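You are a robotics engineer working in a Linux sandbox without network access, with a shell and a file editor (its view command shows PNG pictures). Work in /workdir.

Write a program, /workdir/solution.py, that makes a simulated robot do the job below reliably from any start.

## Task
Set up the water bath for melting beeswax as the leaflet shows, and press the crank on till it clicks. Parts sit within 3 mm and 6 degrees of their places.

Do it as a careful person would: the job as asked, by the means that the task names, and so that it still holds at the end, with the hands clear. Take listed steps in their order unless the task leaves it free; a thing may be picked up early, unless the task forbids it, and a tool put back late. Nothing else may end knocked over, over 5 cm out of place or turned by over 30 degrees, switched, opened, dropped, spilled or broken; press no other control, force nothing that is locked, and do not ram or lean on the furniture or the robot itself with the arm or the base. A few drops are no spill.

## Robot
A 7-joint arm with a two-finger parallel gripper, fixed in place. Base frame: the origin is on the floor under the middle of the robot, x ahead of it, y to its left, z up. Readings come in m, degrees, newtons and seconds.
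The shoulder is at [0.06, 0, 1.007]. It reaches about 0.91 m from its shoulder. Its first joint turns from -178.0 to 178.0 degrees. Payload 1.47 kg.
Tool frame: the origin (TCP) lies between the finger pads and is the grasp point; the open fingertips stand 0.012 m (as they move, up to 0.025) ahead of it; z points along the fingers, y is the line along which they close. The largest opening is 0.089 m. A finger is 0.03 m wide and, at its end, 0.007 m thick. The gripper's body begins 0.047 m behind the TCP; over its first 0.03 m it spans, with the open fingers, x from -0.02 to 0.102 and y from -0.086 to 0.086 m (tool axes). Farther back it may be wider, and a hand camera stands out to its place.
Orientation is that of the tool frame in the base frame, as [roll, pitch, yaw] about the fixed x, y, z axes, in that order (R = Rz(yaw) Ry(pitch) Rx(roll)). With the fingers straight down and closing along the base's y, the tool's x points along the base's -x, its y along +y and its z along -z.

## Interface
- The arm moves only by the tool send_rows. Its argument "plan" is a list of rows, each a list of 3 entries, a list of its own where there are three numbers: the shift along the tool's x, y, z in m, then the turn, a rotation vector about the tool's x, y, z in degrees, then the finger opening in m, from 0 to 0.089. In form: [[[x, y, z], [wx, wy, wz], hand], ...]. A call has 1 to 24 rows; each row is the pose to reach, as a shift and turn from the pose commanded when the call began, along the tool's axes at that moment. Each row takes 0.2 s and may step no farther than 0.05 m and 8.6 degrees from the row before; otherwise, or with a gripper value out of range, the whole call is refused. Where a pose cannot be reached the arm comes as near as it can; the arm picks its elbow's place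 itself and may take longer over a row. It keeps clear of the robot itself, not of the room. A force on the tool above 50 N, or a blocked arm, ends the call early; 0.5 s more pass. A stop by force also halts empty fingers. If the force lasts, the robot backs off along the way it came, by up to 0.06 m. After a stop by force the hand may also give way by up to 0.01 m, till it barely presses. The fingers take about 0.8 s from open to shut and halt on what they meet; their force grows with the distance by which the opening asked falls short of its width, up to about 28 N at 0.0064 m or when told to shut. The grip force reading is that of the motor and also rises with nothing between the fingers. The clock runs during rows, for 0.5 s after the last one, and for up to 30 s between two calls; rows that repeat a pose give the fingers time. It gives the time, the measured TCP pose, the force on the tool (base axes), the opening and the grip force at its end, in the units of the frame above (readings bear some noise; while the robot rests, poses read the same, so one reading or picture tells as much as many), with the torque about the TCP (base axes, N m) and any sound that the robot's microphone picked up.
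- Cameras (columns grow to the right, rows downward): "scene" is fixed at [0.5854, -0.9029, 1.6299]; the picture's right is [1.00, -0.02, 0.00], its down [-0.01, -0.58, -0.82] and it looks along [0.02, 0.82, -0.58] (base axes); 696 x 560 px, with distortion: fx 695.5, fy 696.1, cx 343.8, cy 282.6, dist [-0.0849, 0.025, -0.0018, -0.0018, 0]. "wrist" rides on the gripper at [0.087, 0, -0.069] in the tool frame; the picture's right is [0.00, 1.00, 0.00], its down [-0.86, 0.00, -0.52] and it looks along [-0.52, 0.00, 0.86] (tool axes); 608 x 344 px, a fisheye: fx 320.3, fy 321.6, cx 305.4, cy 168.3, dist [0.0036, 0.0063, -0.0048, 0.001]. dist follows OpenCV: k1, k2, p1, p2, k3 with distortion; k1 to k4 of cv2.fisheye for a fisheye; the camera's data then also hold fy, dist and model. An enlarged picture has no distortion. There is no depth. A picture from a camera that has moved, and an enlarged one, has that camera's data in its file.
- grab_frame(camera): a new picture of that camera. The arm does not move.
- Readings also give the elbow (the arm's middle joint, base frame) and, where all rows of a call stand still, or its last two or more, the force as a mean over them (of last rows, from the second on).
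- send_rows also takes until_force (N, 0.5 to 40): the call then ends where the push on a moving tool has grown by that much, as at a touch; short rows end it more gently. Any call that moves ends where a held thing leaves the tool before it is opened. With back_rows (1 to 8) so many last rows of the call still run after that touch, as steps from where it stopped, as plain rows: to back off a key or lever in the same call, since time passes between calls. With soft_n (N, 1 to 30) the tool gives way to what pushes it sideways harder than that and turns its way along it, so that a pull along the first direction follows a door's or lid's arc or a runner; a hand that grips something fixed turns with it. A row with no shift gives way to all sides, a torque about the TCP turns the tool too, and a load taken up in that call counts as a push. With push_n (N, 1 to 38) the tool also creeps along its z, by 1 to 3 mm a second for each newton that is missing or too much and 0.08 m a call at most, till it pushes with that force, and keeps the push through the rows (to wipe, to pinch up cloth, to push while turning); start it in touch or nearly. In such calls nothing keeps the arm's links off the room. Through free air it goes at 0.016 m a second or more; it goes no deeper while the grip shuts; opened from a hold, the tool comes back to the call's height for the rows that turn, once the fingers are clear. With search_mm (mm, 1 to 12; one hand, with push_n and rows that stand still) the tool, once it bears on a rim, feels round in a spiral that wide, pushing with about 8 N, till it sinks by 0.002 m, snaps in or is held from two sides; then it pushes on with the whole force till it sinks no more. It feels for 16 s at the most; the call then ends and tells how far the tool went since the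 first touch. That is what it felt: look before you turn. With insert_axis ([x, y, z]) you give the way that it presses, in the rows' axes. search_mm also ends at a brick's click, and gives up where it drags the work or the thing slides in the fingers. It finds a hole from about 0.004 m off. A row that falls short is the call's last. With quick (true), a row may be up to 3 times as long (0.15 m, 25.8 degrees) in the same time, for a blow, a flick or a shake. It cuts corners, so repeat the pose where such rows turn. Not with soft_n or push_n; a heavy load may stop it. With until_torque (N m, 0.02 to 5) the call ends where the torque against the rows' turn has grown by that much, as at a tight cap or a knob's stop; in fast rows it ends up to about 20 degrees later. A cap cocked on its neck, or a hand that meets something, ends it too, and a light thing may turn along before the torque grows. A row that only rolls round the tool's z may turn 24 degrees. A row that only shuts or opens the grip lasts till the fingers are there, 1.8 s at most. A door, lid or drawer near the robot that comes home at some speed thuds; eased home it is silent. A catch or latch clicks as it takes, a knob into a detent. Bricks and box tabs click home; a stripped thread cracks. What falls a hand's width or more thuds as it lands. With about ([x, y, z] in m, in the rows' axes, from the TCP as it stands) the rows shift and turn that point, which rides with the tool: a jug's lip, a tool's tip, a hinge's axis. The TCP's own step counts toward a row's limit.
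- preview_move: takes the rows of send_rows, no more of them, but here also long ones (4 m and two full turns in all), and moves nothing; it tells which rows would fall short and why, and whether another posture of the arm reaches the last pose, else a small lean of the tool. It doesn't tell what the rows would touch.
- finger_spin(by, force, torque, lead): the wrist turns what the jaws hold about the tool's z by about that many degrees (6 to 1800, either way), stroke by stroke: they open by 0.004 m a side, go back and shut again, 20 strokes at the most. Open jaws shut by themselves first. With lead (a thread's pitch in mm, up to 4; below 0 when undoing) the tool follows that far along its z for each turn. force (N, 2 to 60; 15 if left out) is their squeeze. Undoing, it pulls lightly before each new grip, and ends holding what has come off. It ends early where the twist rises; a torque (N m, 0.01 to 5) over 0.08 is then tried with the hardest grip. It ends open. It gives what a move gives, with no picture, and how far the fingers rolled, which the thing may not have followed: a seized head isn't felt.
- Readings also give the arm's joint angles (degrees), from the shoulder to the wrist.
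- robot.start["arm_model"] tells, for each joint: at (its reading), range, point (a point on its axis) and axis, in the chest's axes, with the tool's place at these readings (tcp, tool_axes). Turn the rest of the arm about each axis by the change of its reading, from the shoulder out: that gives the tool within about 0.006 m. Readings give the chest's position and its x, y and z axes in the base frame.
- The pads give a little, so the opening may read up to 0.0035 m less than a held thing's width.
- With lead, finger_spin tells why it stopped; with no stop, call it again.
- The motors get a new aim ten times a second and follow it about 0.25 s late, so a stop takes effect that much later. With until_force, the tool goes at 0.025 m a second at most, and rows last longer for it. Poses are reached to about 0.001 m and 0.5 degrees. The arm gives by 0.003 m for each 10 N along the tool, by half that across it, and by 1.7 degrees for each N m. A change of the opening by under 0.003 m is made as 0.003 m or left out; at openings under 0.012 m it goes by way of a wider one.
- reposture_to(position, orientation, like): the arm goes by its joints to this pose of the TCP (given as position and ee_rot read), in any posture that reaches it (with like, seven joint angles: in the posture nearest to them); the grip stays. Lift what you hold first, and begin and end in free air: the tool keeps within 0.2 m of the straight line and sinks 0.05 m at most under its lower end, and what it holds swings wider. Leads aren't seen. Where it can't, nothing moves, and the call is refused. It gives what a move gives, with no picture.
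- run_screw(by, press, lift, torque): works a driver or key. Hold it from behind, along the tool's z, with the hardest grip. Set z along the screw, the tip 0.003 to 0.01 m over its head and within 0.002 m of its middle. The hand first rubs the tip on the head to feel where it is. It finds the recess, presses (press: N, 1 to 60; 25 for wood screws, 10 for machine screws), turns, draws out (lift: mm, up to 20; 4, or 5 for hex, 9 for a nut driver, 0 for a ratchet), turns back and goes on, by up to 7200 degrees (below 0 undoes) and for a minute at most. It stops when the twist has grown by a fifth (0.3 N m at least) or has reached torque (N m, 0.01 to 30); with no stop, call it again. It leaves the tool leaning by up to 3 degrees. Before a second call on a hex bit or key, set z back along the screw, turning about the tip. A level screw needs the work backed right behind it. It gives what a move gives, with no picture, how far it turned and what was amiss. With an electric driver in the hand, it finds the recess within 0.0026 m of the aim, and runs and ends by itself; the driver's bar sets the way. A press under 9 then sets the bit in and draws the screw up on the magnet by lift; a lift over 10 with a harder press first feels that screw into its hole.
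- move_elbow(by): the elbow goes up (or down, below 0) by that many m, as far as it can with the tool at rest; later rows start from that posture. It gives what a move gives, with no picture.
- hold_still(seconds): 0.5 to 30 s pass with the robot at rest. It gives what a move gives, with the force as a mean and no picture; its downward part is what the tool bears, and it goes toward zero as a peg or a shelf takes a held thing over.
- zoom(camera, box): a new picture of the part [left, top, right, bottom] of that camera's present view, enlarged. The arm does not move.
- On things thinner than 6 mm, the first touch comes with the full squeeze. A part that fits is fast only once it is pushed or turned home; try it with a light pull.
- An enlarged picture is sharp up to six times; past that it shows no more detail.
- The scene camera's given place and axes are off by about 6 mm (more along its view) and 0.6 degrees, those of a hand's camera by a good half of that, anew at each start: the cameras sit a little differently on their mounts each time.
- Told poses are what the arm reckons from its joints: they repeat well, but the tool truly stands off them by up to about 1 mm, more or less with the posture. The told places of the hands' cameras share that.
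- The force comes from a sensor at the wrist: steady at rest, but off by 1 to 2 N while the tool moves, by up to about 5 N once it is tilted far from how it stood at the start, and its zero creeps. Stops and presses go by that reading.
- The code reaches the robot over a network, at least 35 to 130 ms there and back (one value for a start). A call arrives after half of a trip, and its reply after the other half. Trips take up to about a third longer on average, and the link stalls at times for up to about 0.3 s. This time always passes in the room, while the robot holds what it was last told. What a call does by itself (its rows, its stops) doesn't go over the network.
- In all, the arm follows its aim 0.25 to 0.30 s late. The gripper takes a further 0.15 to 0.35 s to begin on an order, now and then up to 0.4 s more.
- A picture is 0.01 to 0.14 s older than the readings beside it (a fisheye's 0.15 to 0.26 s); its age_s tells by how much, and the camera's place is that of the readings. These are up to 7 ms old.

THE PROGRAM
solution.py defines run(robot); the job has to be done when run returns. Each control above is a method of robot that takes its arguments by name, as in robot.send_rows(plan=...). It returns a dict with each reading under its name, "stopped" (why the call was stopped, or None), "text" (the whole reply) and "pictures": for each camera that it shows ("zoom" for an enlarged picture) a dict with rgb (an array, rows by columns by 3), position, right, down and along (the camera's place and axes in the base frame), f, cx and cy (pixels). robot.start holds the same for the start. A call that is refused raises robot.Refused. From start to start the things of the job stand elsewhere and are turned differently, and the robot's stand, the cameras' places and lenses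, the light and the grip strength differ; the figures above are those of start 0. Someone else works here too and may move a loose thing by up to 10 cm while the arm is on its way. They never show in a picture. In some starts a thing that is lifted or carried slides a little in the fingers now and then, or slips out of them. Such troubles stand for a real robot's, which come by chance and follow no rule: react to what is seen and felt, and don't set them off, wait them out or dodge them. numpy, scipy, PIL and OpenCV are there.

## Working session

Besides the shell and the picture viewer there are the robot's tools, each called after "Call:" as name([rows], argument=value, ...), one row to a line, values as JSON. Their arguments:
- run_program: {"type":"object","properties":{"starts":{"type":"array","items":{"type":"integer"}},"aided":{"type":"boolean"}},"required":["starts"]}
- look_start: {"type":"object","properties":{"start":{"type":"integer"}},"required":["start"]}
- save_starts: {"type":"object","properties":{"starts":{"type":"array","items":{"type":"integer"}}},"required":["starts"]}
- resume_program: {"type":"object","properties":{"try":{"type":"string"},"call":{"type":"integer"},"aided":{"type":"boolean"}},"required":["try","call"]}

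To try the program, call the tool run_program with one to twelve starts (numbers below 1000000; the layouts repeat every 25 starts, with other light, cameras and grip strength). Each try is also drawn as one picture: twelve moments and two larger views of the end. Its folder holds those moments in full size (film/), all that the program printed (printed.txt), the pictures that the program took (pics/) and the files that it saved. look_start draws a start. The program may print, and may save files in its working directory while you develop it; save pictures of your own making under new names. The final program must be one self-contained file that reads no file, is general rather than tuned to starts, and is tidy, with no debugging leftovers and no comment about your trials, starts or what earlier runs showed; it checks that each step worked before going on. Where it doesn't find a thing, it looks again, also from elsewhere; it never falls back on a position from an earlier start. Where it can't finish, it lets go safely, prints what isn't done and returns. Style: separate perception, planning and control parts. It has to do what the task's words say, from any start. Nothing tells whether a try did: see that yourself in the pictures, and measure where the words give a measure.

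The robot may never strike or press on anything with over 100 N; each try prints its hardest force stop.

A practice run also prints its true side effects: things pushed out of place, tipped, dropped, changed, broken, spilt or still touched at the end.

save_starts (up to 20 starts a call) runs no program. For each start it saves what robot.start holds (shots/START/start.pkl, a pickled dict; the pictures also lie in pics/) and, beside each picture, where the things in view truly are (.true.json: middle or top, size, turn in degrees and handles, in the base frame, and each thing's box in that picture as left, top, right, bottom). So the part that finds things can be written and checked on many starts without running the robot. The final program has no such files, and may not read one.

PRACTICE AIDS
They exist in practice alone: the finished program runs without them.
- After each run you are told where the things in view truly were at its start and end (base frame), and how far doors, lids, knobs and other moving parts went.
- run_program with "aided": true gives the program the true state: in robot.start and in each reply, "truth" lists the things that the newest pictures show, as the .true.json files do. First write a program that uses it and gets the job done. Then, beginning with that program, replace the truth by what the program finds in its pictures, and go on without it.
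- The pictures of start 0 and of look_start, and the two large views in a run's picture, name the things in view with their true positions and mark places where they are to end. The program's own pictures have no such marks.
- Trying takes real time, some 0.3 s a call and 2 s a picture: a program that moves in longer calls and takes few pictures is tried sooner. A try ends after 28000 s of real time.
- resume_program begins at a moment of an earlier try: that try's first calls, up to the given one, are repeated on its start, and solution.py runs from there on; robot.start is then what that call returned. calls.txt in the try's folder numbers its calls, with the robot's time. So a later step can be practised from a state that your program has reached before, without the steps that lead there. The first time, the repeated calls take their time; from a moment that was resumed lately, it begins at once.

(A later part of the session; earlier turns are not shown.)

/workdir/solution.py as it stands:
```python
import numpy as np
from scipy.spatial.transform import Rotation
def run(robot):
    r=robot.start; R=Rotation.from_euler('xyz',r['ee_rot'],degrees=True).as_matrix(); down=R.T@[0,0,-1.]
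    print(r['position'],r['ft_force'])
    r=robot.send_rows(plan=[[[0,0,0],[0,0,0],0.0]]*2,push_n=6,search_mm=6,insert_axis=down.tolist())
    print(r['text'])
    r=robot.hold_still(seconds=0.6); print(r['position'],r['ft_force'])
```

Call:
resume_program(try="014_start5", call=365, aided=true)

```text
start 5: the program ran to its end; ended at 480 s after 2 calls; force stops 0; side effects: bath thermometer is still touched; picture: runs/015_start5/film.png
truly, at the start (base frame, m): warmer stand middle [0.502, -0.321, 0.778], turned -163.0 degrees; unlit tea light middle [0.356, -0.24, 0.758], turned -90.0 degrees; oblong water pan middle [0.558, -0.137, 0.778], turned 105.0 degrees; red pan cover middle [0.557, -0.5, 0.766], turned -85.0 degrees; melting beaker middle [0.322, -0.014, 0.793], turned -146.0 degrees; stirring paddle middle [0.395, -0.161, 0.806], turned -26.0 degrees; beaker lid middle [0.329, -0.34, 0.758], turned -169.0 degrees; dial thermometer middle [0.478, -0.598, 0.761], turned 144.0 degrees; stirring crank middle [0.337, -0.445, 0.76], turned 102.0 degrees; beige prep board middle [0.461, -0.31, 0.745], turned -90.0 degrees; water bath leaflet middle [0.751, -0.31, 0.873], turned -90.0 degrees
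truly, at the end (base frame, m): warmer stand middle [0.502, -0.321, 0.778], turned -163.0 degrees; oblong water pan middle [0.501, -0.322, 0.824], turned -163.0 degrees; red pan cover middle [0.501, -0.323, 0.861], turned -163.0 degrees; melting beaker middle [0.502, -0.322, 0.847], turned -179.0 degrees; stirring paddle middle [0.502, -0.322, 0.865], turned -73.0 degrees; beaker lid middle [0.502, -0.322, 0.891], turned -157.0 degrees; dial thermometer middle [0.448, -0.339, 0.856], turned -128.0 degrees; stirring crank middle [0.497, -0.305, 0.924], turned 106.0 degrees; beige prep board middle [0.461, -0.31, 0.745], turned -90.0 degrees; thermometer holder middle [0.356, -0.57, 0.778], turned -90.0 degrees; water bath leaflet middle [0.751, -0.31, 0.873], turned -90.0 degrees
[0.4335, -0.3594, 0.9452] [0.8, -0.9, -0.8]
t: 479.0
position: [0.4371, -0.3573, 0.8967]
ee_rot: [-178.0, 59.6, -116.6]
ft_force: [1.2, -1.0, -0.3]
mean force: [0.55, -0.38, 1.21]
moment: [0.22, -0.02, 0.16]
gripper_width: 0.0346
gripper_force: 27.3
joint angles: [-72.5, 39.4, 11.8, 86.5, 39.8, 93.1, 44.7]
elbow: [0.1379, -0.2119, 1.2009]
joints allow a turn about the tool's z of: [140.0, -280.0]
the tool went since the first touch: [0.0037, 0.0021, -0.0485]
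chest position: [-0.0001, 0.0, 1.007]
chest axes: [[1.0, 0.0, 0.0], [0.0, 1.0, 0.0], [0.0, 0.0, 1.0]]
stopped in row 2: it sank and bears again, or is held from two sides; the commanded pose is now the measured one
[0.4371, -0.3573, 0.8967] [1.1, -0.9, -1.2]
```

```bash
cd /workdir && cat build.sh && ./build.sh && wc -l solution.py src/*.py && cat src/k_job.py
```

```text
#!/bin/bash
# usage: build.sh [extra files]
cd /workdir
python3 - "$@" <<'P'
import sys,glob
parts=[open(f).read().strip('\n') for f in sorted(glob.glob('src/*.py'))+sys.argv[1:]]
open('solution.py','w').write('\n\n\n'.join(parts)+'\n')
P
python3 -m py_compile solution.py && wc -l solution.py
2478 solution.py
  2478 solution.py
   162 src/a_geometry.py
   193 src/b_shape.py
   202 src/c_parts.py
   320 src/d_fit.py
   238 src/e_scan.py
   306 src/f_world.py
   180 src/g_plan.py
   236 src/h_grasp.py
   116 src/i_arm.py
   205 src/j_observe.py
   306 src/k_job.py
  4942 total
# ======================================================================
# Control: the job
# ======================================================================

TOUCH = 3.5         # newtons
HARD_PRESS = 40.0   # newtons
ATTEMPTS = 12


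class Handler:
    """Takes parts and puts them down, by sight and touch."""

    def __init__(self, arm, pilot, observer, planner, world):
        self.arm, self.pilot, self.observer, self.planner, self.world = arm, pilot, observer, planner, world
        self.plan = None

    def grasp(self, name, plan):
        """Shuts the fingers on a part; returns the part's pose."""
        arm, world = self.arm, self.world
        arm.opening, before = opening_round(plan.width), world[name].pose
        self.pilot.travel(backed(plan.pose @ plan.grip, APPROACH))
        if not self.observer.confirm(name):
            raise Trouble(f"the {name} isn't where it was")
        world.set_down(world[name])
        self.plan = plan = plan._replace(pose=world[name].pose @ inverse(before) @ plan.pose)
        if not self.planner.can_take(name, plan, 0.0):
            raise Trouble(f"the {name} lies otherwise than it seemed")
        tool = plan.pose @ plan.grip
        arm.follow([backed(tool, 0.035)], 0.015)
        if arm.follow([backed(tool, 0.012)], 0.005, until_force=TOUCH):
            arm.follow([tool], 0.003, until_force=TOUCH)
        if pose_gap(arm.tool, tool)[0] < 0.003:
            arm.set_opening(0.0)
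        if not (arm.opening == 0 and self.grips()):
            arm.set_opening(opening_round(plan.width))
            self.draw_back()
            self.planner.failed.append(plan)
            raise Trouble(f"the fingers didn't get hold of the {name}")
        return plan.pose

    def take(self, name, plan):
        pose = self.grasp(name, plan)
        self.world.add(self.world[name].moved(inverse(self.arm.tool) @ pose, held=True))
        self.arm.follow([shifted(self.arm.aim, plan.rise * Z)], 0.01)
        if not self.holds():
            raise Trouble(f"the {name} isn't in the hand")

    def grips(self):
        return max(self.plan.width - 0.0045, self.plan.width / 2) < self.arm.width < self.plan.width + 0.003

    def holds(self):
        return self.grips() and self.observer.confirm(self.world.load.name)

    def waiting_pose(self, goal, depth):
        """The tool pose at which the load waits over a goal that lies so deep."""
        return shifted(goal @ inverse(self.world.load.pose), (depth + LIFT) * Z)

    def hover(self, goal, depth, aside=np.zeros(3)):
        """Carries the load to where it waits over a goal, or aside from there; returns views of both."""
        load = self.world.load
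        self.pilot.travel(shifted(self.waiting_pose(goal, depth), aside))
        centre = carry(goal, load.shape.centre * [1, 1, 0.5]) + (depth + LIFT / 2) * Z + aside / 2
        views = self.observer.glance(centre, max(load.shape.radius, 0.05) + 0.035 + np.linalg.norm(aside) / 2)
        if not (self.grips() and self.world.track(load.name, views)):
            raise Trouble(f"the {load.name} isn't in the hand")
        return views

    def line_up(self):
        """Brings the load over its place in the bath till the pictures show it there; returns that place."""
        world, name, goal = self.world, self.world.load.name, None
        guides = [other for other in world.installed if other in ("stand", world.landmark, SEATS[name].parent, "paddle")]
        for _ in range(5):
            target = self.planner.seat_target(name)
            goal = self.planner.best_goal(world.load, self.plan.width, target) if goal is None else goal
            if goal is None:
                break
            aside = self.observer.sidestep(self.waiting_pose(goal, target.depth))
            views = self.hover(goal, target.depth, aside)
            if world.track(world.landmark, views):
                world.match_load(guides, views)
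                if aside.any():
                    world.match_load(guides, self.hover(world.nearest_goal(name, goal), target.depth))
            else:
                self.observer.search_bath()
            goal = world.nearest_goal(name, goal)
            distance, angle = pose_gap(shifted(goal, (target.depth + LIFT) * Z), self.arm.tool @ world.load.pose)
            if not self.planner.can_leave(name, goal @ inverse(world.load.pose), self.plan.width, target.depth, 0.0):
                goal = None
            elif distance < 0.003 and angle < 2.5:
                return goal
        raise Trouble(f"the {name} can't be put in with this grip")

    def lower(self, tool, depth, entry=np.zeros(3)):
        """Lowers the load, slowly where it enters (shifted by entry) and where it lands, till it touches.

        Returns how far above the given tool pose that was."""
        legs = [(depth + 0.015, entry, 0.01), (depth + 0.004, entry, 0.005), (depth - 0.005, entry, 0.0015),
                (0.003, 0.0, 0.004), (-0.004, 0.0, 0.001)]
        for height, shift, step in legs:
            if height < 0 or 0.003 <= height < self.arm.aim[2, 3] - tool[2, 3] - 0.002:
                if not self.arm.follow([shifted(tool, shift + height * Z)], step, until_force=TOUCH):
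                    break
        return self.arm.tool[2, 3] - tool[2, 3]

    def insert(self):
        """Puts the load into its place in the bath and lets go of it."""
        arm, world, name = self.arm, self.world, self.world.load.name
        depth = SEATS[name].depth * MM
        for _ in range(3):
            goal = self.line_up()
            shaft = carry(world["paddle"].pose, 0.11 * Z) if name == "lid" else goal[:3, 3]
            height = self.lower(goal @ inverse(world.load.pose), depth, (shaft - goal[:3, 3]) * [1, 1, 0])
            if not self.grips():
                raise Trouble(f"the {name} isn't in the hand")
            if name == "crank" and height < depth - 0.004:
                self.press()
                return self.release()
            if height < 0.0028:
                return self.release()
            arm.follow([shifted(arm.aim, (depth + LIFT - height) * Z)], 0.008)
        self.planner.failed.append(self.plan)
        raise Trouble(f"the {name} doesn't go in")

    def press(self):
        """From a touch, presses straight down harder and harder till there is a click, and eases off again."""
        arm = self.arm
        start, touch, unloaded, clicks = arm.aim, arm.tool, arm.force[2], arm.clicks
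        for _ in range(12):
            spare, drift = HARD_PRESS - arm.force[2] + unloaded, (arm.tool - touch)[:3, 3]
            if arm.clicks > clicks or spare < 1 or drift[2] < -0.012:
                break
            if not arm.follow([shifted(arm.aim, -drift * [1, 1, 0] - 0.004 * Z)], 0.002, until_force=min(spare, 40.0)):
                break
        arm.follow([shifted(start, (arm.tool - touch)[2, 3] * Z)], 0.006)

    def park(self, target):
        """Puts the load down on the board."""
        goal = self.planner.best_goal(self.world.load, self.plan.width, target)
        if goal is None:
            raise Trouble(f"there is no place to put the {self.world.load.name} down")
        self.hover(goal, 0.0)
        self.lower(goal @ inverse(self.world.load.pose), 0.0)
        self.release()

    def put_back(self):
        """Lets down whatever the fingers hold, by touch alone, where they took it."""
        tool = self.plan.pose @ self.plan.grip
        self.pilot.travel(shifted(tool, (self.plan.rise + LIFT) * Z))
        self.arm.follow([shifted(tool, -0.01 * Z)], 0.003, until_force=TOUCH)
        self.release()

    def unload(self):
        """Empties the hand after something went wrong."""
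        load = self.world.load
        if self.arm.width < 0.0015:
            self.world.add(load.moved(self.arm.tool @ load.pose))
            self.observer.search(load.name)
            return
        with contextlib.suppress(Trouble):
            if self.holds():
                self.park(self.planner.return_target(self.plan, load.name))
        if self.world.load is not None:
            self.put_back()

    def release(self):
        load = self.world.load
        self.world.add(load.moved(self.arm.tool @ load.pose))
        self.let_go(load.name)

    def let_go(self, name):
        self.arm.set_opening(opening_to_release(self.plan.width))
        self.draw_back()
        if not self.observer.confirm(name):
            raise Trouble(f"the {name} didn't stay where it was put")

    def draw_back(self):
        self.arm.follow([backed(self.arm.aim, APPROACH)], 0.01)


class Job:
    """Goes through the leaflet's steps, checks each and tries again where one goes wrong."""

    def __init__(self, robot):
        kinematics = Kinematics(robot.start)
        self.arm, self.world = Arm(robot), World()
        self.planner = Planner(kinematics, self.world)
        self.pilot = Pilot(self.arm, self.planner.router, self.world)
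        self.observer = Observer(self.arm, Eyes(self.arm, kinematics), self.pilot, self.world)
        self.handler = Handler(self.arm, self.pilot, self.observer, self.planner, self.world)

    def persist(self, step, name):
        """Repeats a step that concerns the named part till it reports that it is done."""
        trouble, troubles = None, 0
        for _ in range(ATTEMPTS):
            try:
                if trouble or name not in self.world.bodies:
                    self.recover(name, afresh=troubles > 1)
                    trouble = None
                if step(name):
                    return
            except Trouble as error:
                trouble, troubles = error, troubles + 1
        raise trouble or Trouble(f"the {name} doesn't come right")

    def recover(self, name, afresh):
        """Empties the hand and finds the part again, if asked without trusting its last pose."""
        if self.world.load is not None:
            self.handler.unload()
        elif afresh or name not in self.world.bodies or not self.observer.confirm(name):
            self.observer.search(name)

    def install(self, name):
        if self.world.is_seated(name):
            self.world.installed.append(name)
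            return True
        self.observer.check_table()
        plan, direct = self.planner.next_move(name)
        if plan is None:
            raise Trouble(f"there is no way to grip the {name}")
        self.handler.take(name, plan)
        if direct:
            self.handler.insert()
        else:
            self.handler.park(Target(plan.goal[None], 0.0, 0.0))
        return False

    def press_crank(self, name):
        """Presses on the hub with shut fingertips unless the crank has clicked already."""
        if self.arm.clicks:
            return True
        tool = self.planner.crank_press()
        if tool is None:
            raise Trouble("the crank's hub can't be reached")
        self.arm.opening = 0.0
        self.pilot.travel(shifted(tool, LIFT * Z))
        self.handler.lower(tool, 0.0)
        self.handler.press()
        self.arm.follow([shifted(tool, LIFT * Z)], 0.01)
        self.observer.confirm(name)
        return False

    def crank_angle(self):
        """Degrees from the direction of the thermometer's socket to that of the crank."""
        return wrap(heading(self.world["crank"].pose[:3, 0]) - heading(self.world["cover"].pose[:3, 0]))

    def swing_crank_aside(self, name):
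        angle = self.crank_angle()
        if abs(angle) > 60:
            return True
        sides = sorted((80, -80), key=lambda side: abs(side - angle))
        self.turn_crank(name, [side - angle for side in sides])
        return False

    def point_crank(self, name):
        angle = self.crank_angle()
        if abs(angle) < 3:
            return True
        self.turn_crank(name, [-angle])
        return False

    def turn_crank(self, name, choices):
        """Turns the crank by its hub, by the first of the angles that the arm can manage, and centres it over the stand."""
        plan = next(filter(None, map(self.planner.crank_turn, choices)), None)
        if plan is None:
            raise Trouble("the crank can't be turned")
        pose, world = levelled(self.handler.grasp(name, plan)), self.world
        start, degrees = self.arm.tool, wrap(heading(plan.goal[:3, 0]) - heading(pose[:3, 0]))
        shares, to_axis = np.linspace(0, 1, 25)[1:], world.towards_axis(pose[:3, 3], 0.0025)
        arc = shifted(spun(pose, degrees * shares), to_axis * shares[:, None])
        self.arm.follow(arc @ inverse(pose) @ self.arm.aim, 0.01, 5.0)
        turned = heading(self.arm.tool[:3, 1]) - heading(start[:3, 1])
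        for body in (world[name], world["paddle"]):
            body.pose = shifted(spun(body.pose, turned), to_axis)
        self.handler.let_go(name)

    def steps(self):
        steps = [(f"putting in the {name}", self.install, name) for name in SEATS]
        steps[-1:-1] = [("pressing the crank till it clicks", self.press_crank, "crank"),
                        ("swinging the crank aside", self.swing_crank_aside, "crank")]
        return [("finding the stand", lambda name: True, "stand"), *steps,
                ("pointing the crank as the leaflet shows", self.point_crank, "crank")]

    def withdraw(self):
        """Leaves the hand empty and clear of everything."""
        with contextlib.suppress(Trouble):
            if self.world.load is not None:
                self.handler.unload()
        with contextlib.suppress(Trouble):
            self.pilot.rise(HIGH_UP)

    def run(self):
        todo = self.steps()
        try:
            self.observer.survey()
            while todo:
                self.persist(*todo[0][1:])
                todo.pop(0)
            for name in self.observer.inspect_bath():
                print(f"Not done: the {name} isn't seen at its place.")
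        except Trouble as trouble:
            print(f"Stopped, as {trouble}. Not done: {'; '.join(step[0] for step in todo) or 'the last look'}.")
        self.withdraw()


def run(robot):
    Job(robot).run()
```

```bash
cd /workdir && cat src/i_arm.py && cat src/c_parts.py
```

```text
# ======================================================================
# Control: moving the arm and taking pictures
# ======================================================================

OVER_LOOSE_THINGS, HIGH_UP = 0.15, 0.28     # heights over the table


class Trouble(Exception):
    """A step went wrong; it may be tried again."""


class Arm:
    """Moves the tool along poses in the base frame; keeps the newest readings and the pose that it aims at."""

    def __init__(self, robot):
        self.robot, self.reading, self.opening, self.clicks = robot, robot.start, OPEN, 0
        self.aim = self.tool

    @property
    def tool(self):
        turn = Rotation.from_euler("xyz", self.reading["ee_rot"], degrees=True).as_matrix()
        return frame(turn, self.reading["position"])

    @property
    def width(self):
        return self.reading["gripper_width"]

    @property
    def force(self):
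        return np.array(self.reading["ft_force"])

    @property
    def elbow_swing(self):
        """Degrees by which the upper arm is rolled out of the posture that the plans assume."""
        return abs(self.reading["joint angles"][2])

    def _call(self, control, **arguments):
        try:
            self.reading = getattr(self.robot, control)(**arguments)
        except self.robot.Refused as refusal:
            raise Trouble(f"the robot refused a move: {refusal}") from refusal
        sounds = self.reading["text"].partition("heard:")[2].partition("\n")[0]
        self.clicks += "snap" in sounds or "click" in sounds

    def send(self, poses, **options):
        """One call of rows; returns whether it ran to its end."""
        steps = inverse(self.aim) @ np.asarray(poses)
        turns = np.degrees(rotation_vector(steps[:, :3, :3]))
        plan = [[shift.tolist(), turn.tolist(), float(self.opening)] for shift, turn in zip(steps[:, :3, 3], turns)]
        self._call("send_rows", plan=plan, **options)
        done = not self.reading["stopped"] and "out of reach" not in self.reading["text"]
        self.aim = poses[-1] if done else self.tool
        return done

    def follow(self, path, step=0.035, degrees=7.5, **options):
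        """Goes along the path; returns whether its end was reached."""
        poses = paced(np.array([self.aim, *path]), step, degrees)
        return all(self.send(chunk, **options) for chunk in np.array_split(poses, -(-len(poses) // 24)))

    def set_opening(self, opening):
        self.opening = opening
        self.send([self.aim] * 2)

    def rest(self, seconds=0.6):
        """Waits in free air, where the measured pose tells what the arm truly aims at."""
        self._call("hold_still", seconds=seconds)
        self.aim = between(self.aim, self.tool, 0.6)

    def raise_elbow(self):
        self._call("move_elbow", by=0.3)

    def reposture(self, tool, angles):
        orientation = Rotation.from_matrix(tool[:3, :3]).as_euler("xyz", degrees=True)
        self._call("reposture_to", position=tool[:3, 3].tolist(), orientation=orientation.tolist(),
                   like=np.degrees(angles).tolist())
        self.aim = self.tool


class Eyes:
    """Takes enlarged pictures of places in the base frame."""

    def __init__(self, arm, kinematics):
        self.arm, self.kinematics, pictures = arm, kinematics, arm.robot.start["pictures"]
        self.wrist = Camera("wrist", pictures["wrist"], doubt(0.004, 0.4), doubt(0.0003, 0.03))
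        self.scene = Camera("scene", pictures["scene"], doubt(0.008, 0.7), doubt(0.001, 0.01))
        self.scene_pose = camera_pose(pictures["scene"])

    def look(self, camera, centre=None, radius=0.0):
        """A view of the ball round the centre, or of all that the camera sees; None if it is out of sight."""
        box = np.r_[0, 0, camera.size]
        if centre is not None:
            pose = twisted(self.arm.tool @ WRIST_CAMERA if camera is self.wrist else self.scene_pose, camera.error)
            local = carry(inverse(pose), centre)
            rim = camera.pixels(local + radius * np.array([X, -X, Y, -Y]))
            box = np.r_[rim.min(0), rim.max(0)].clip(0, np.tile(camera.size, 2))
            if local[2] < 0.03 or (box[2:] - box[:2]).min() < 16:
                return None
        picture = self.arm.robot.zoom(camera=camera.name, box=[int(edge) for edge in box])["pictures"]["zoom"]
        return View(picture, camera, self.arm.tool, self.arm.width, self._links() if camera is self.scene else NO_LINKS)

    def share_blocked(self, centre, radius):
        """How much of a level square round the centre the arm hides from the scene camera."""
        points = centre + radius * np.array(grid_of(*[np.linspace(-1, 1, 12)] * 2, 0))
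        hand = [hand_body(self.arm.width), CAMERA_BODY]
        return hidden_by(hand, self._links(), self.arm.tool, self.scene_pose[:3, 3], points).mean()

    def share_foreseen(self, body, tool, scene):
        """How much of a body's contours, of those that face it, the wrist camera would show from that tool pose."""
        camera = tool @ WRIST_CAMERA
        points = carry(body.pose, body.shape.facing_contours(carry(inverse(body.pose), camera[:3, 3]))[:, :3])
        pixels = self.wrist.pixels(carry(inverse(camera), points))
        hidden = hidden_by([*scene, hand_body(self.arm.width)], NO_LINKS, tool, camera[:3, 3], points)
        return (((pixels > 0) & (pixels < self.wrist.size)).all(1) & ~hidden).mean()

    def _links(self):
        return self.kinematics.links(np.radians([self.arm.reading["joint angles"]]))[0]
def ring_of(radius, z, count=8, x=0.0):
    return [(x + radius * np.cos(a), radius * np.sin(a), z) for a in np.arange(count) * 2 * np.pi / count]


def grid_of(xs, ys, z):
    return [(x, y, z) for x in xs for y in ys]


def board_shape():
    corners = [(i * (330 - inset), j * (160 - inset), z) for i in (1, -1) for j in (1, -1)
               for inset, z in ((0.2, 0), (0.2, 8.5), (2.5, 10))]
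    return Shape([hull(corners)], [rectangle(329.8, 159.8, 8.5, spacing=10.0)])


def leaflet_shape():
    sheet = [(210, 0, 3), (210, 146, 261), (-210, 146, 261), (-210, 0, 3)]
    return Shape([hull(sheet + [(210, 193, 0), (-210, 193, 0)])], [loop(sheet, spacing=10.0)])


def stand_shape():
    solids = [block((-87.7, 87.7), (-57.7, 57.7), (0, 5.8)), turned([(23.5, 6), (23.5, 11)], bore=bore(20)),
              block((-87, 87), (-57, 57), (41, 45), block((-72, 72), (-42, 42), (0, 99))),
              block((-85, 85), (-55, 55), (45, 55), block((-80, 80), (-50, 50), (0, 99)))]
    solids += [block((i * 77, i * 87), (j * 47, j * 57), (6, 41)) for i in (1, -1) for j in (1, -1)]
    edges = [rectangle(87.7, 57.7, 5.7, 0.6), rectangle(87, 57, 45, 0.6), rectangle(87, 57, 41.2, 0.5),
             rectangle(72, 42, 45, 0.5), rectangle(72, 42, 41.2, 0.5), rectangle(85, 55, 54.8),
             rectangle(82, 52, 54.8, 0.5), circle(23.5, 11, 0.7), circle(20, 11, 0.7)]
    return Shape(solids, edges, spots={"dark": grid_of((-60, -30, 30, 60), (-25, 25), 6)})


def tealight_shape():
    return Shape([turned([(19, 0), (19, 16)])], [circle(18.25, 16), circle(19, 0.5, 0.5)],
                 [flank([(19, 1), (19, 15)], 0.7)], {"yellow": ring_of(10, 16), "plain": ring_of(10, 0)},
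                 facing={"yellow": Z, "plain": -Z})


def pan_shape():
    walls = block((-78, 78), (-48, 48), (0, 55), block((-75, 75), (-45, 45), (3, 99)))
    edges = [rectangle(78, 48, 55), rectangle(75, 45, 55), rectangle(78, 48, 0.2, 0.3), uprights(78, 48, 0, 55, 0.6)]
    edges += [line((-35, y, 7), (35, y, 7), 0.3, 4.0) for y in (-20, -14, -3, 3, 14, 20)]
    trivet = block((-35, 35), (-20, 20), (0, 7))
    return Shape([walls, trivet], edges, spots={"plain": grid_of((-50, 0, 50), (-25, 25), 50)})


SOCKET_X = 57


def cover_shape():
    knob = [(-57 + i * x, j * y, z) for i in (1, -1) for j in (1, -1)
            for x, y, z in ((11.5, 4.5, 11), (14, 4.5, 13.5), (11.5, 7, 13.5), (14, 4.5, 28.5), (11.5, 7, 28.5), (11.5, 4.5, 31))]
    solids = [block((-81, 81), (-51, 51), (6, 11), bore(28)), block((-74, 74), (-44, 44), (0, 6), bore(28)),
              hull(knob), turned([(9, 11), (9, 23)], SOCKET_X, bore(2.6, SOCKET_X))]
    edges = [rectangle(81, 51, 10.9), rectangle(81, 51, 6.1, 0.4), circle(30, 11), circle(28, 8.7),
             circle(9.1, 23, 1, SOCKET_X), circle(5.5, 23, 1, SOCKET_X)]
    edges += [rectangle(12.6, 6.3, 30.2, 0.7, -57, 2.0), rectangle(13, 6.2, 12, 0.7, -57, 2.0)]
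    edges += [line((x, y, 14), (x, y, 28), 0.5) for x in (-69.8, -44.2) for y in (6.4, -6.4)]
    return Shape(solids, edges, spots={"red": grid_of((-65, -25, 25, 65), (-40, 40), 11), "dark": grid_of((-57, -65, -49), (0,), 26)})


def beaker_shape():
    edges = [circle(27, 85), circle(24, 85, 0.6), circle(27, 0.6, 0.4), circle(24, 4.5, 0.4)]
    edges += [circle(27.1, z, 0.5) for z in (25, 45, 65)]
    return Shape([turned([(27, 0), (27, 85)], bore=turned([(24, 4), (24, 99)]))], edges,
                 [flank([(27, 2), (27, 83)])], {"plain": [(0, 0, z) for z in (10, 25, 40)]}, clear=True)


def paddle_shape():
    shaft = [(4, 0), (4, 109), (2.5, 112)]
    blade = np.vstack([line((5, y, 45), (19, y, 45)) for y in (2, -2)]
                      + [line((22, y, 4), (22, y, 42), 0.7) for y in (2, -2)])
    edges = [np.c_[blade[:, :3] @ about(Z, a).T, blade[:, 3:6] @ about(Z, a).T, blade[:, 6]] for a in (0, 90, 180, 270)]
    solids = [turned(shaft), block((-22, 22), (-2, 2), (0, 45)), block((-2, 2), (-22, 22), (0, 45))]
    return Shape(solids, edges + [circle(2.5, 112)], [flank([(3.9, 46), (3.9, 109), (2.5, 112)])],
                 {"blue": [(0, 0, z) for z in (15, 30, 45, 70, 95)]})


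def lid_shape():
    solids = [turned([(28.5, 6), (28.5, 16)], bore=bore(4.6)), turned([(21, 0), (23, 6)], bore=bore(4.6))]
    return Shape(solids, [circle(28.5, 16), circle(4.6, 16), circle(28.5, 5.9, 0.5)],
                 [flank([(28.5, 6), (28.5, 16)], 0.6)], {"white": ring_of(16, 16)})


HUB_TOP = 0.0198


def crank_shape():
    hub, handle = [(11, 0), (11, 18), (9.5, 19.8)], [(5, 5), (7.5, 13), (7.5, 26), (4.9, 29)]
    solids = [turned(hub, bore=turned([(4.3, -9), (4.3, 15)])), block((8, 45.8), (-5.8, 5.8), (0.2, 4.8)),
              turned(handle, 40)]
    edges = [circle(11, 0), circle(9.5, 19.8, 0.5), circle(11, 18), circle(4.9, 29, 1, 40), circle(7.5, 26, 0.3, 40)]
    edges += [line((11, y, z), (45, y, z)) for y in (5.7, -5.7) for z in (0.3, 4.7)]
    edges += [line((45.7, -5, z), (45.7, 5, z)) for z in (0.3, 4.7)]
    return Shape(solids, edges, [flank(hub), flank(handle, 1, 40)],
                 {"dark": ring_of(4, 10, 4), "wood": [(40, 0, 16), (40, 0, 22)]})


def thermometer_shape():
    stem, neck, dial = [(0.6, 0), (2, 4), (2, 47.5)], [(5, 47.5), (5, 54)], [(16, 54), (17.5, 55.8), (17.5, 66)]
    edges = [circle(17.5, 66), circle(16.1, 66), circle(17.5, 55.8, 0.7), circle(5, 47.5, 0.4)]
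    return Shape([turned(stem), turned(neck), turned(dial)], edges, [flank(stem, 0.6), flank(neck, 0.6), flank(dial)],
                 {"plain": ring_of(8, 61, 4)})


def holder_shape():
    foot, post = [(30, 0), (30, 2.8), (29, 4)], [(8, 4), (8, 55)]
    return Shape([turned(foot), turned(post, bore=bore(2.6))],
                 [circle(30, 2.7, 0.5), circle(29, 4), circle(8, 55), circle(4.9, 55)], [flank(post)],
                 {"plain": ring_of(20, 4)})


SHAPES = {"board": board_shape(), "leaflet": leaflet_shape(), "stand": stand_shape(), "tealight": tealight_shape(),
          "pan": pan_shape(), "cover": cover_shape(), "beaker": beaker_shape(), "paddle": paddle_shape(),
          "lid": lid_shape(), "crank": crank_shape(), "thermometer": thermometer_shape(), "holder": holder_shape()}

FENCE_SHAPE = Shape([block((-400, 400), (-220, 220), (0, 130))], clear=True)

# After how many degrees about its own z a thing looks the same again; 0 for round ones.
SYMMETRY = {"board": 180, "leaflet": 360, "stand": 180, "tealight": 0, "pan": 180, "cover": 360, "beaker": 0,
            "paddle": 90, "lid": 0, "crank": 360, "thermometer": 0, "holder": 0}

# Where a part belongs: on which thing, where on it, at which turns (None for any), how deep it goes
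# in and how far it may be set off that place towards the stand's axis (all mm and degrees).
Seat = collections.namedtuple("Seat", "parent x z turns depth play")
SEATS = {"tealight": Seat("stand", 0, 6.5, None, 4.5, 0),
         "pan": Seat("stand", 0, 45.5, (0, 180), 9.5, 0),
         "cover": Seat("pan", 0, 49.5, (0, 180), 6.0, 0.4),
         "beaker": Seat("cover", 0, -41.6, None, 52.6, 0.5),
         "paddle": Seat("beaker", 0, 4.9, (0, 90, 180, 270), 80.1, 0.9),
         "lid": Seat("beaker", 0, 79.2, None, 37.7, 0.4),
         "crank": Seat("paddle", 0, 100.3, (0, 90, 180, 270), 11.7, 0),
         "thermometer": Seat("cover", SOCKET_X, -22.8, None, 45.8, 0)}

# Where the pads may pinch a part: along an upright line at (x, y) from low to high, closing along
# the azimuth on that width (mm and degrees), and what speaks against it.
Hold = collections.namedtuple("Hold", "x y low high azimuth width cost")
HUB_HOLDS = [Hold(0, 0, 2, 18, azimuth, 22, abs(azimuth - 90) / 200) for azimuth in range(45, 136, 15)]
HOLDS = {"tealight": [Hold(0, 0, 3, 16, 90, 38, 0)],
         "pan": [Hold(x, y, 28, 55, 90, 3, abs(x) / 80) for x in (0, -25, 25) for y in (46.5, -46.5)]
                + [Hold(x, 0, 28, 55, 0, 3, 0.8) for x in (76.5, -76.5)],
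         "cover": [Hold(-57, 0, 13, 30, 0, 28, 0), Hold(-57, 0, 13, 30, 90, 14, 0.2)]
                  + [Hold(SOCKET_X, 0, 12, 23, azimuth, 18, 1.0 + abs(azimuth) / 60) for azimuth in range(-60, 91, 30)],
         "beaker": [Hold(0, 0, 60, 85, 90, 54, 0)],
         "paddle": [Hold(0, 0, 86, 109, azimuth, 8, 0) for azimuth in range(0, 180, 15)],
         "lid": [Hold(0, 0, 6, 16, 90, 57, 0)],
         "crank": HUB_HOLDS + [Hold(18.25, 0, 9, 23, azimuth, 58.5, 0.8) for azimuth in (0, -6, 6)]
                  + [Hold(0, 0, 6, 18, azimuth, 22, 0.8) for azimuth in (0, -15, 15)],
         "thermometer": [Hold(0, 0, 56, 66, 90, 35, 0), Hold(0, 0, 18, 45, 90, 4, 1.0)]}

OPEN = 0.089
LINK_RADIUS, LINK_SHADOW = 0.062, 0.085
WRIST_CAMERA = frame(about(Y, -31.1) @ about(Z, 90), (0.087, 0.0, -0.069))


def fingertip(opening):
    """How far the fingertips stand ahead of the TCP; the fingers swing on links 55 mm long."""
    return np.sqrt(0.055 ** 2 - (opening / 2 - 0.009) ** 2) - 0.03


@functools.lru_cache(maxsize=None)
def finger_shape(opening):
    half, tip = opening / 2 / MM, fingertip(opening) / MM
    solids = []
    for side in (1, -1):
        outline = [(x, side * (half + y), tip + z) for y in (0.2, 7)
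                   for x, z in ((16, -39), (16, -3), (13, 0), (-13, 0), (-16, -3), (-16, -39))]
        solids += [hull(outline), block((-10, 10), (side * (half + 7), side * (half + 14)), (tip - 45, tip - 16))]
    return Shape(solids)


CAMERA_SHAPE = Shape([block((66, 104), (-14, 14), (-92, -52)),
                      hull([(x, y, z + dz) for x, z in ((30, -124), (75, -92)) for y in (6, -6) for dz in (7, -7)])])


@functools.lru_cache(maxsize=None)
def palm_shape(opening):
    """The hand behind the fingers: links, body and the box on its back."""
    half, tip = opening / 2 / MM, fingertip(opening) / MM
    solids = [hull([(i * x, j * 52, z) for x, z in ((20, -47), (38, -145)) for i in (1, -1) for j in (1, -1)]),
              block((-58, -30), (-15, 15), (-125, -85)), turned([(48, -200), (48, -145)])]
    for side in (1, -1):
        inner = [(half + 4, tip - 42), (half + 12, tip - 39), (half + 18, tip - 46), (26, -80), (14, -76)]
        outer = [(half + 12, tip - 42), (half + 32, tip - 57), (min(half + 53, 87), tip - 72),
                 (min(half + 53, 87), -86), (45, -95), (half + 8, tip - 52)]
        for outline, width in ((inner, 16), (outer, 10)):
            solids.append(hull([(x, side * y, z) for y, z in outline for x in (width, -width)]))
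    return Shape(solids)


@functools.lru_cache(maxsize=None)
def hand_shape(opening):
    """The whole hand, with those edges of the fingers that the wrist camera sees against the background."""
    half, tip = opening / 2 / MM, fingertip(opening) / MM
    edges = []
    for side in (1, -1):
        pad = side * (half + 0.2)
        edges += [line((-14.5, pad, tip - 33), (-14.5, pad, tip - 5), 1.0, 1.0),
                  line((-11, pad, tip - 0.85), (9, pad, tip - 0.85), 1.0, 1.0),
                  line((14.5, side * (half + 2.5), tip - 0.5), (14.5, side * (half + 6), tip - 0.5), 1.0, 0.3),
                  line((16, side * (half + 7.05), tip - 14), (16, side * (half + 7.05), tip - 4), 1.0, 0.7)]
    return Shape(finger_shape(opening).solids + palm_shape(opening).solids, edges)
```

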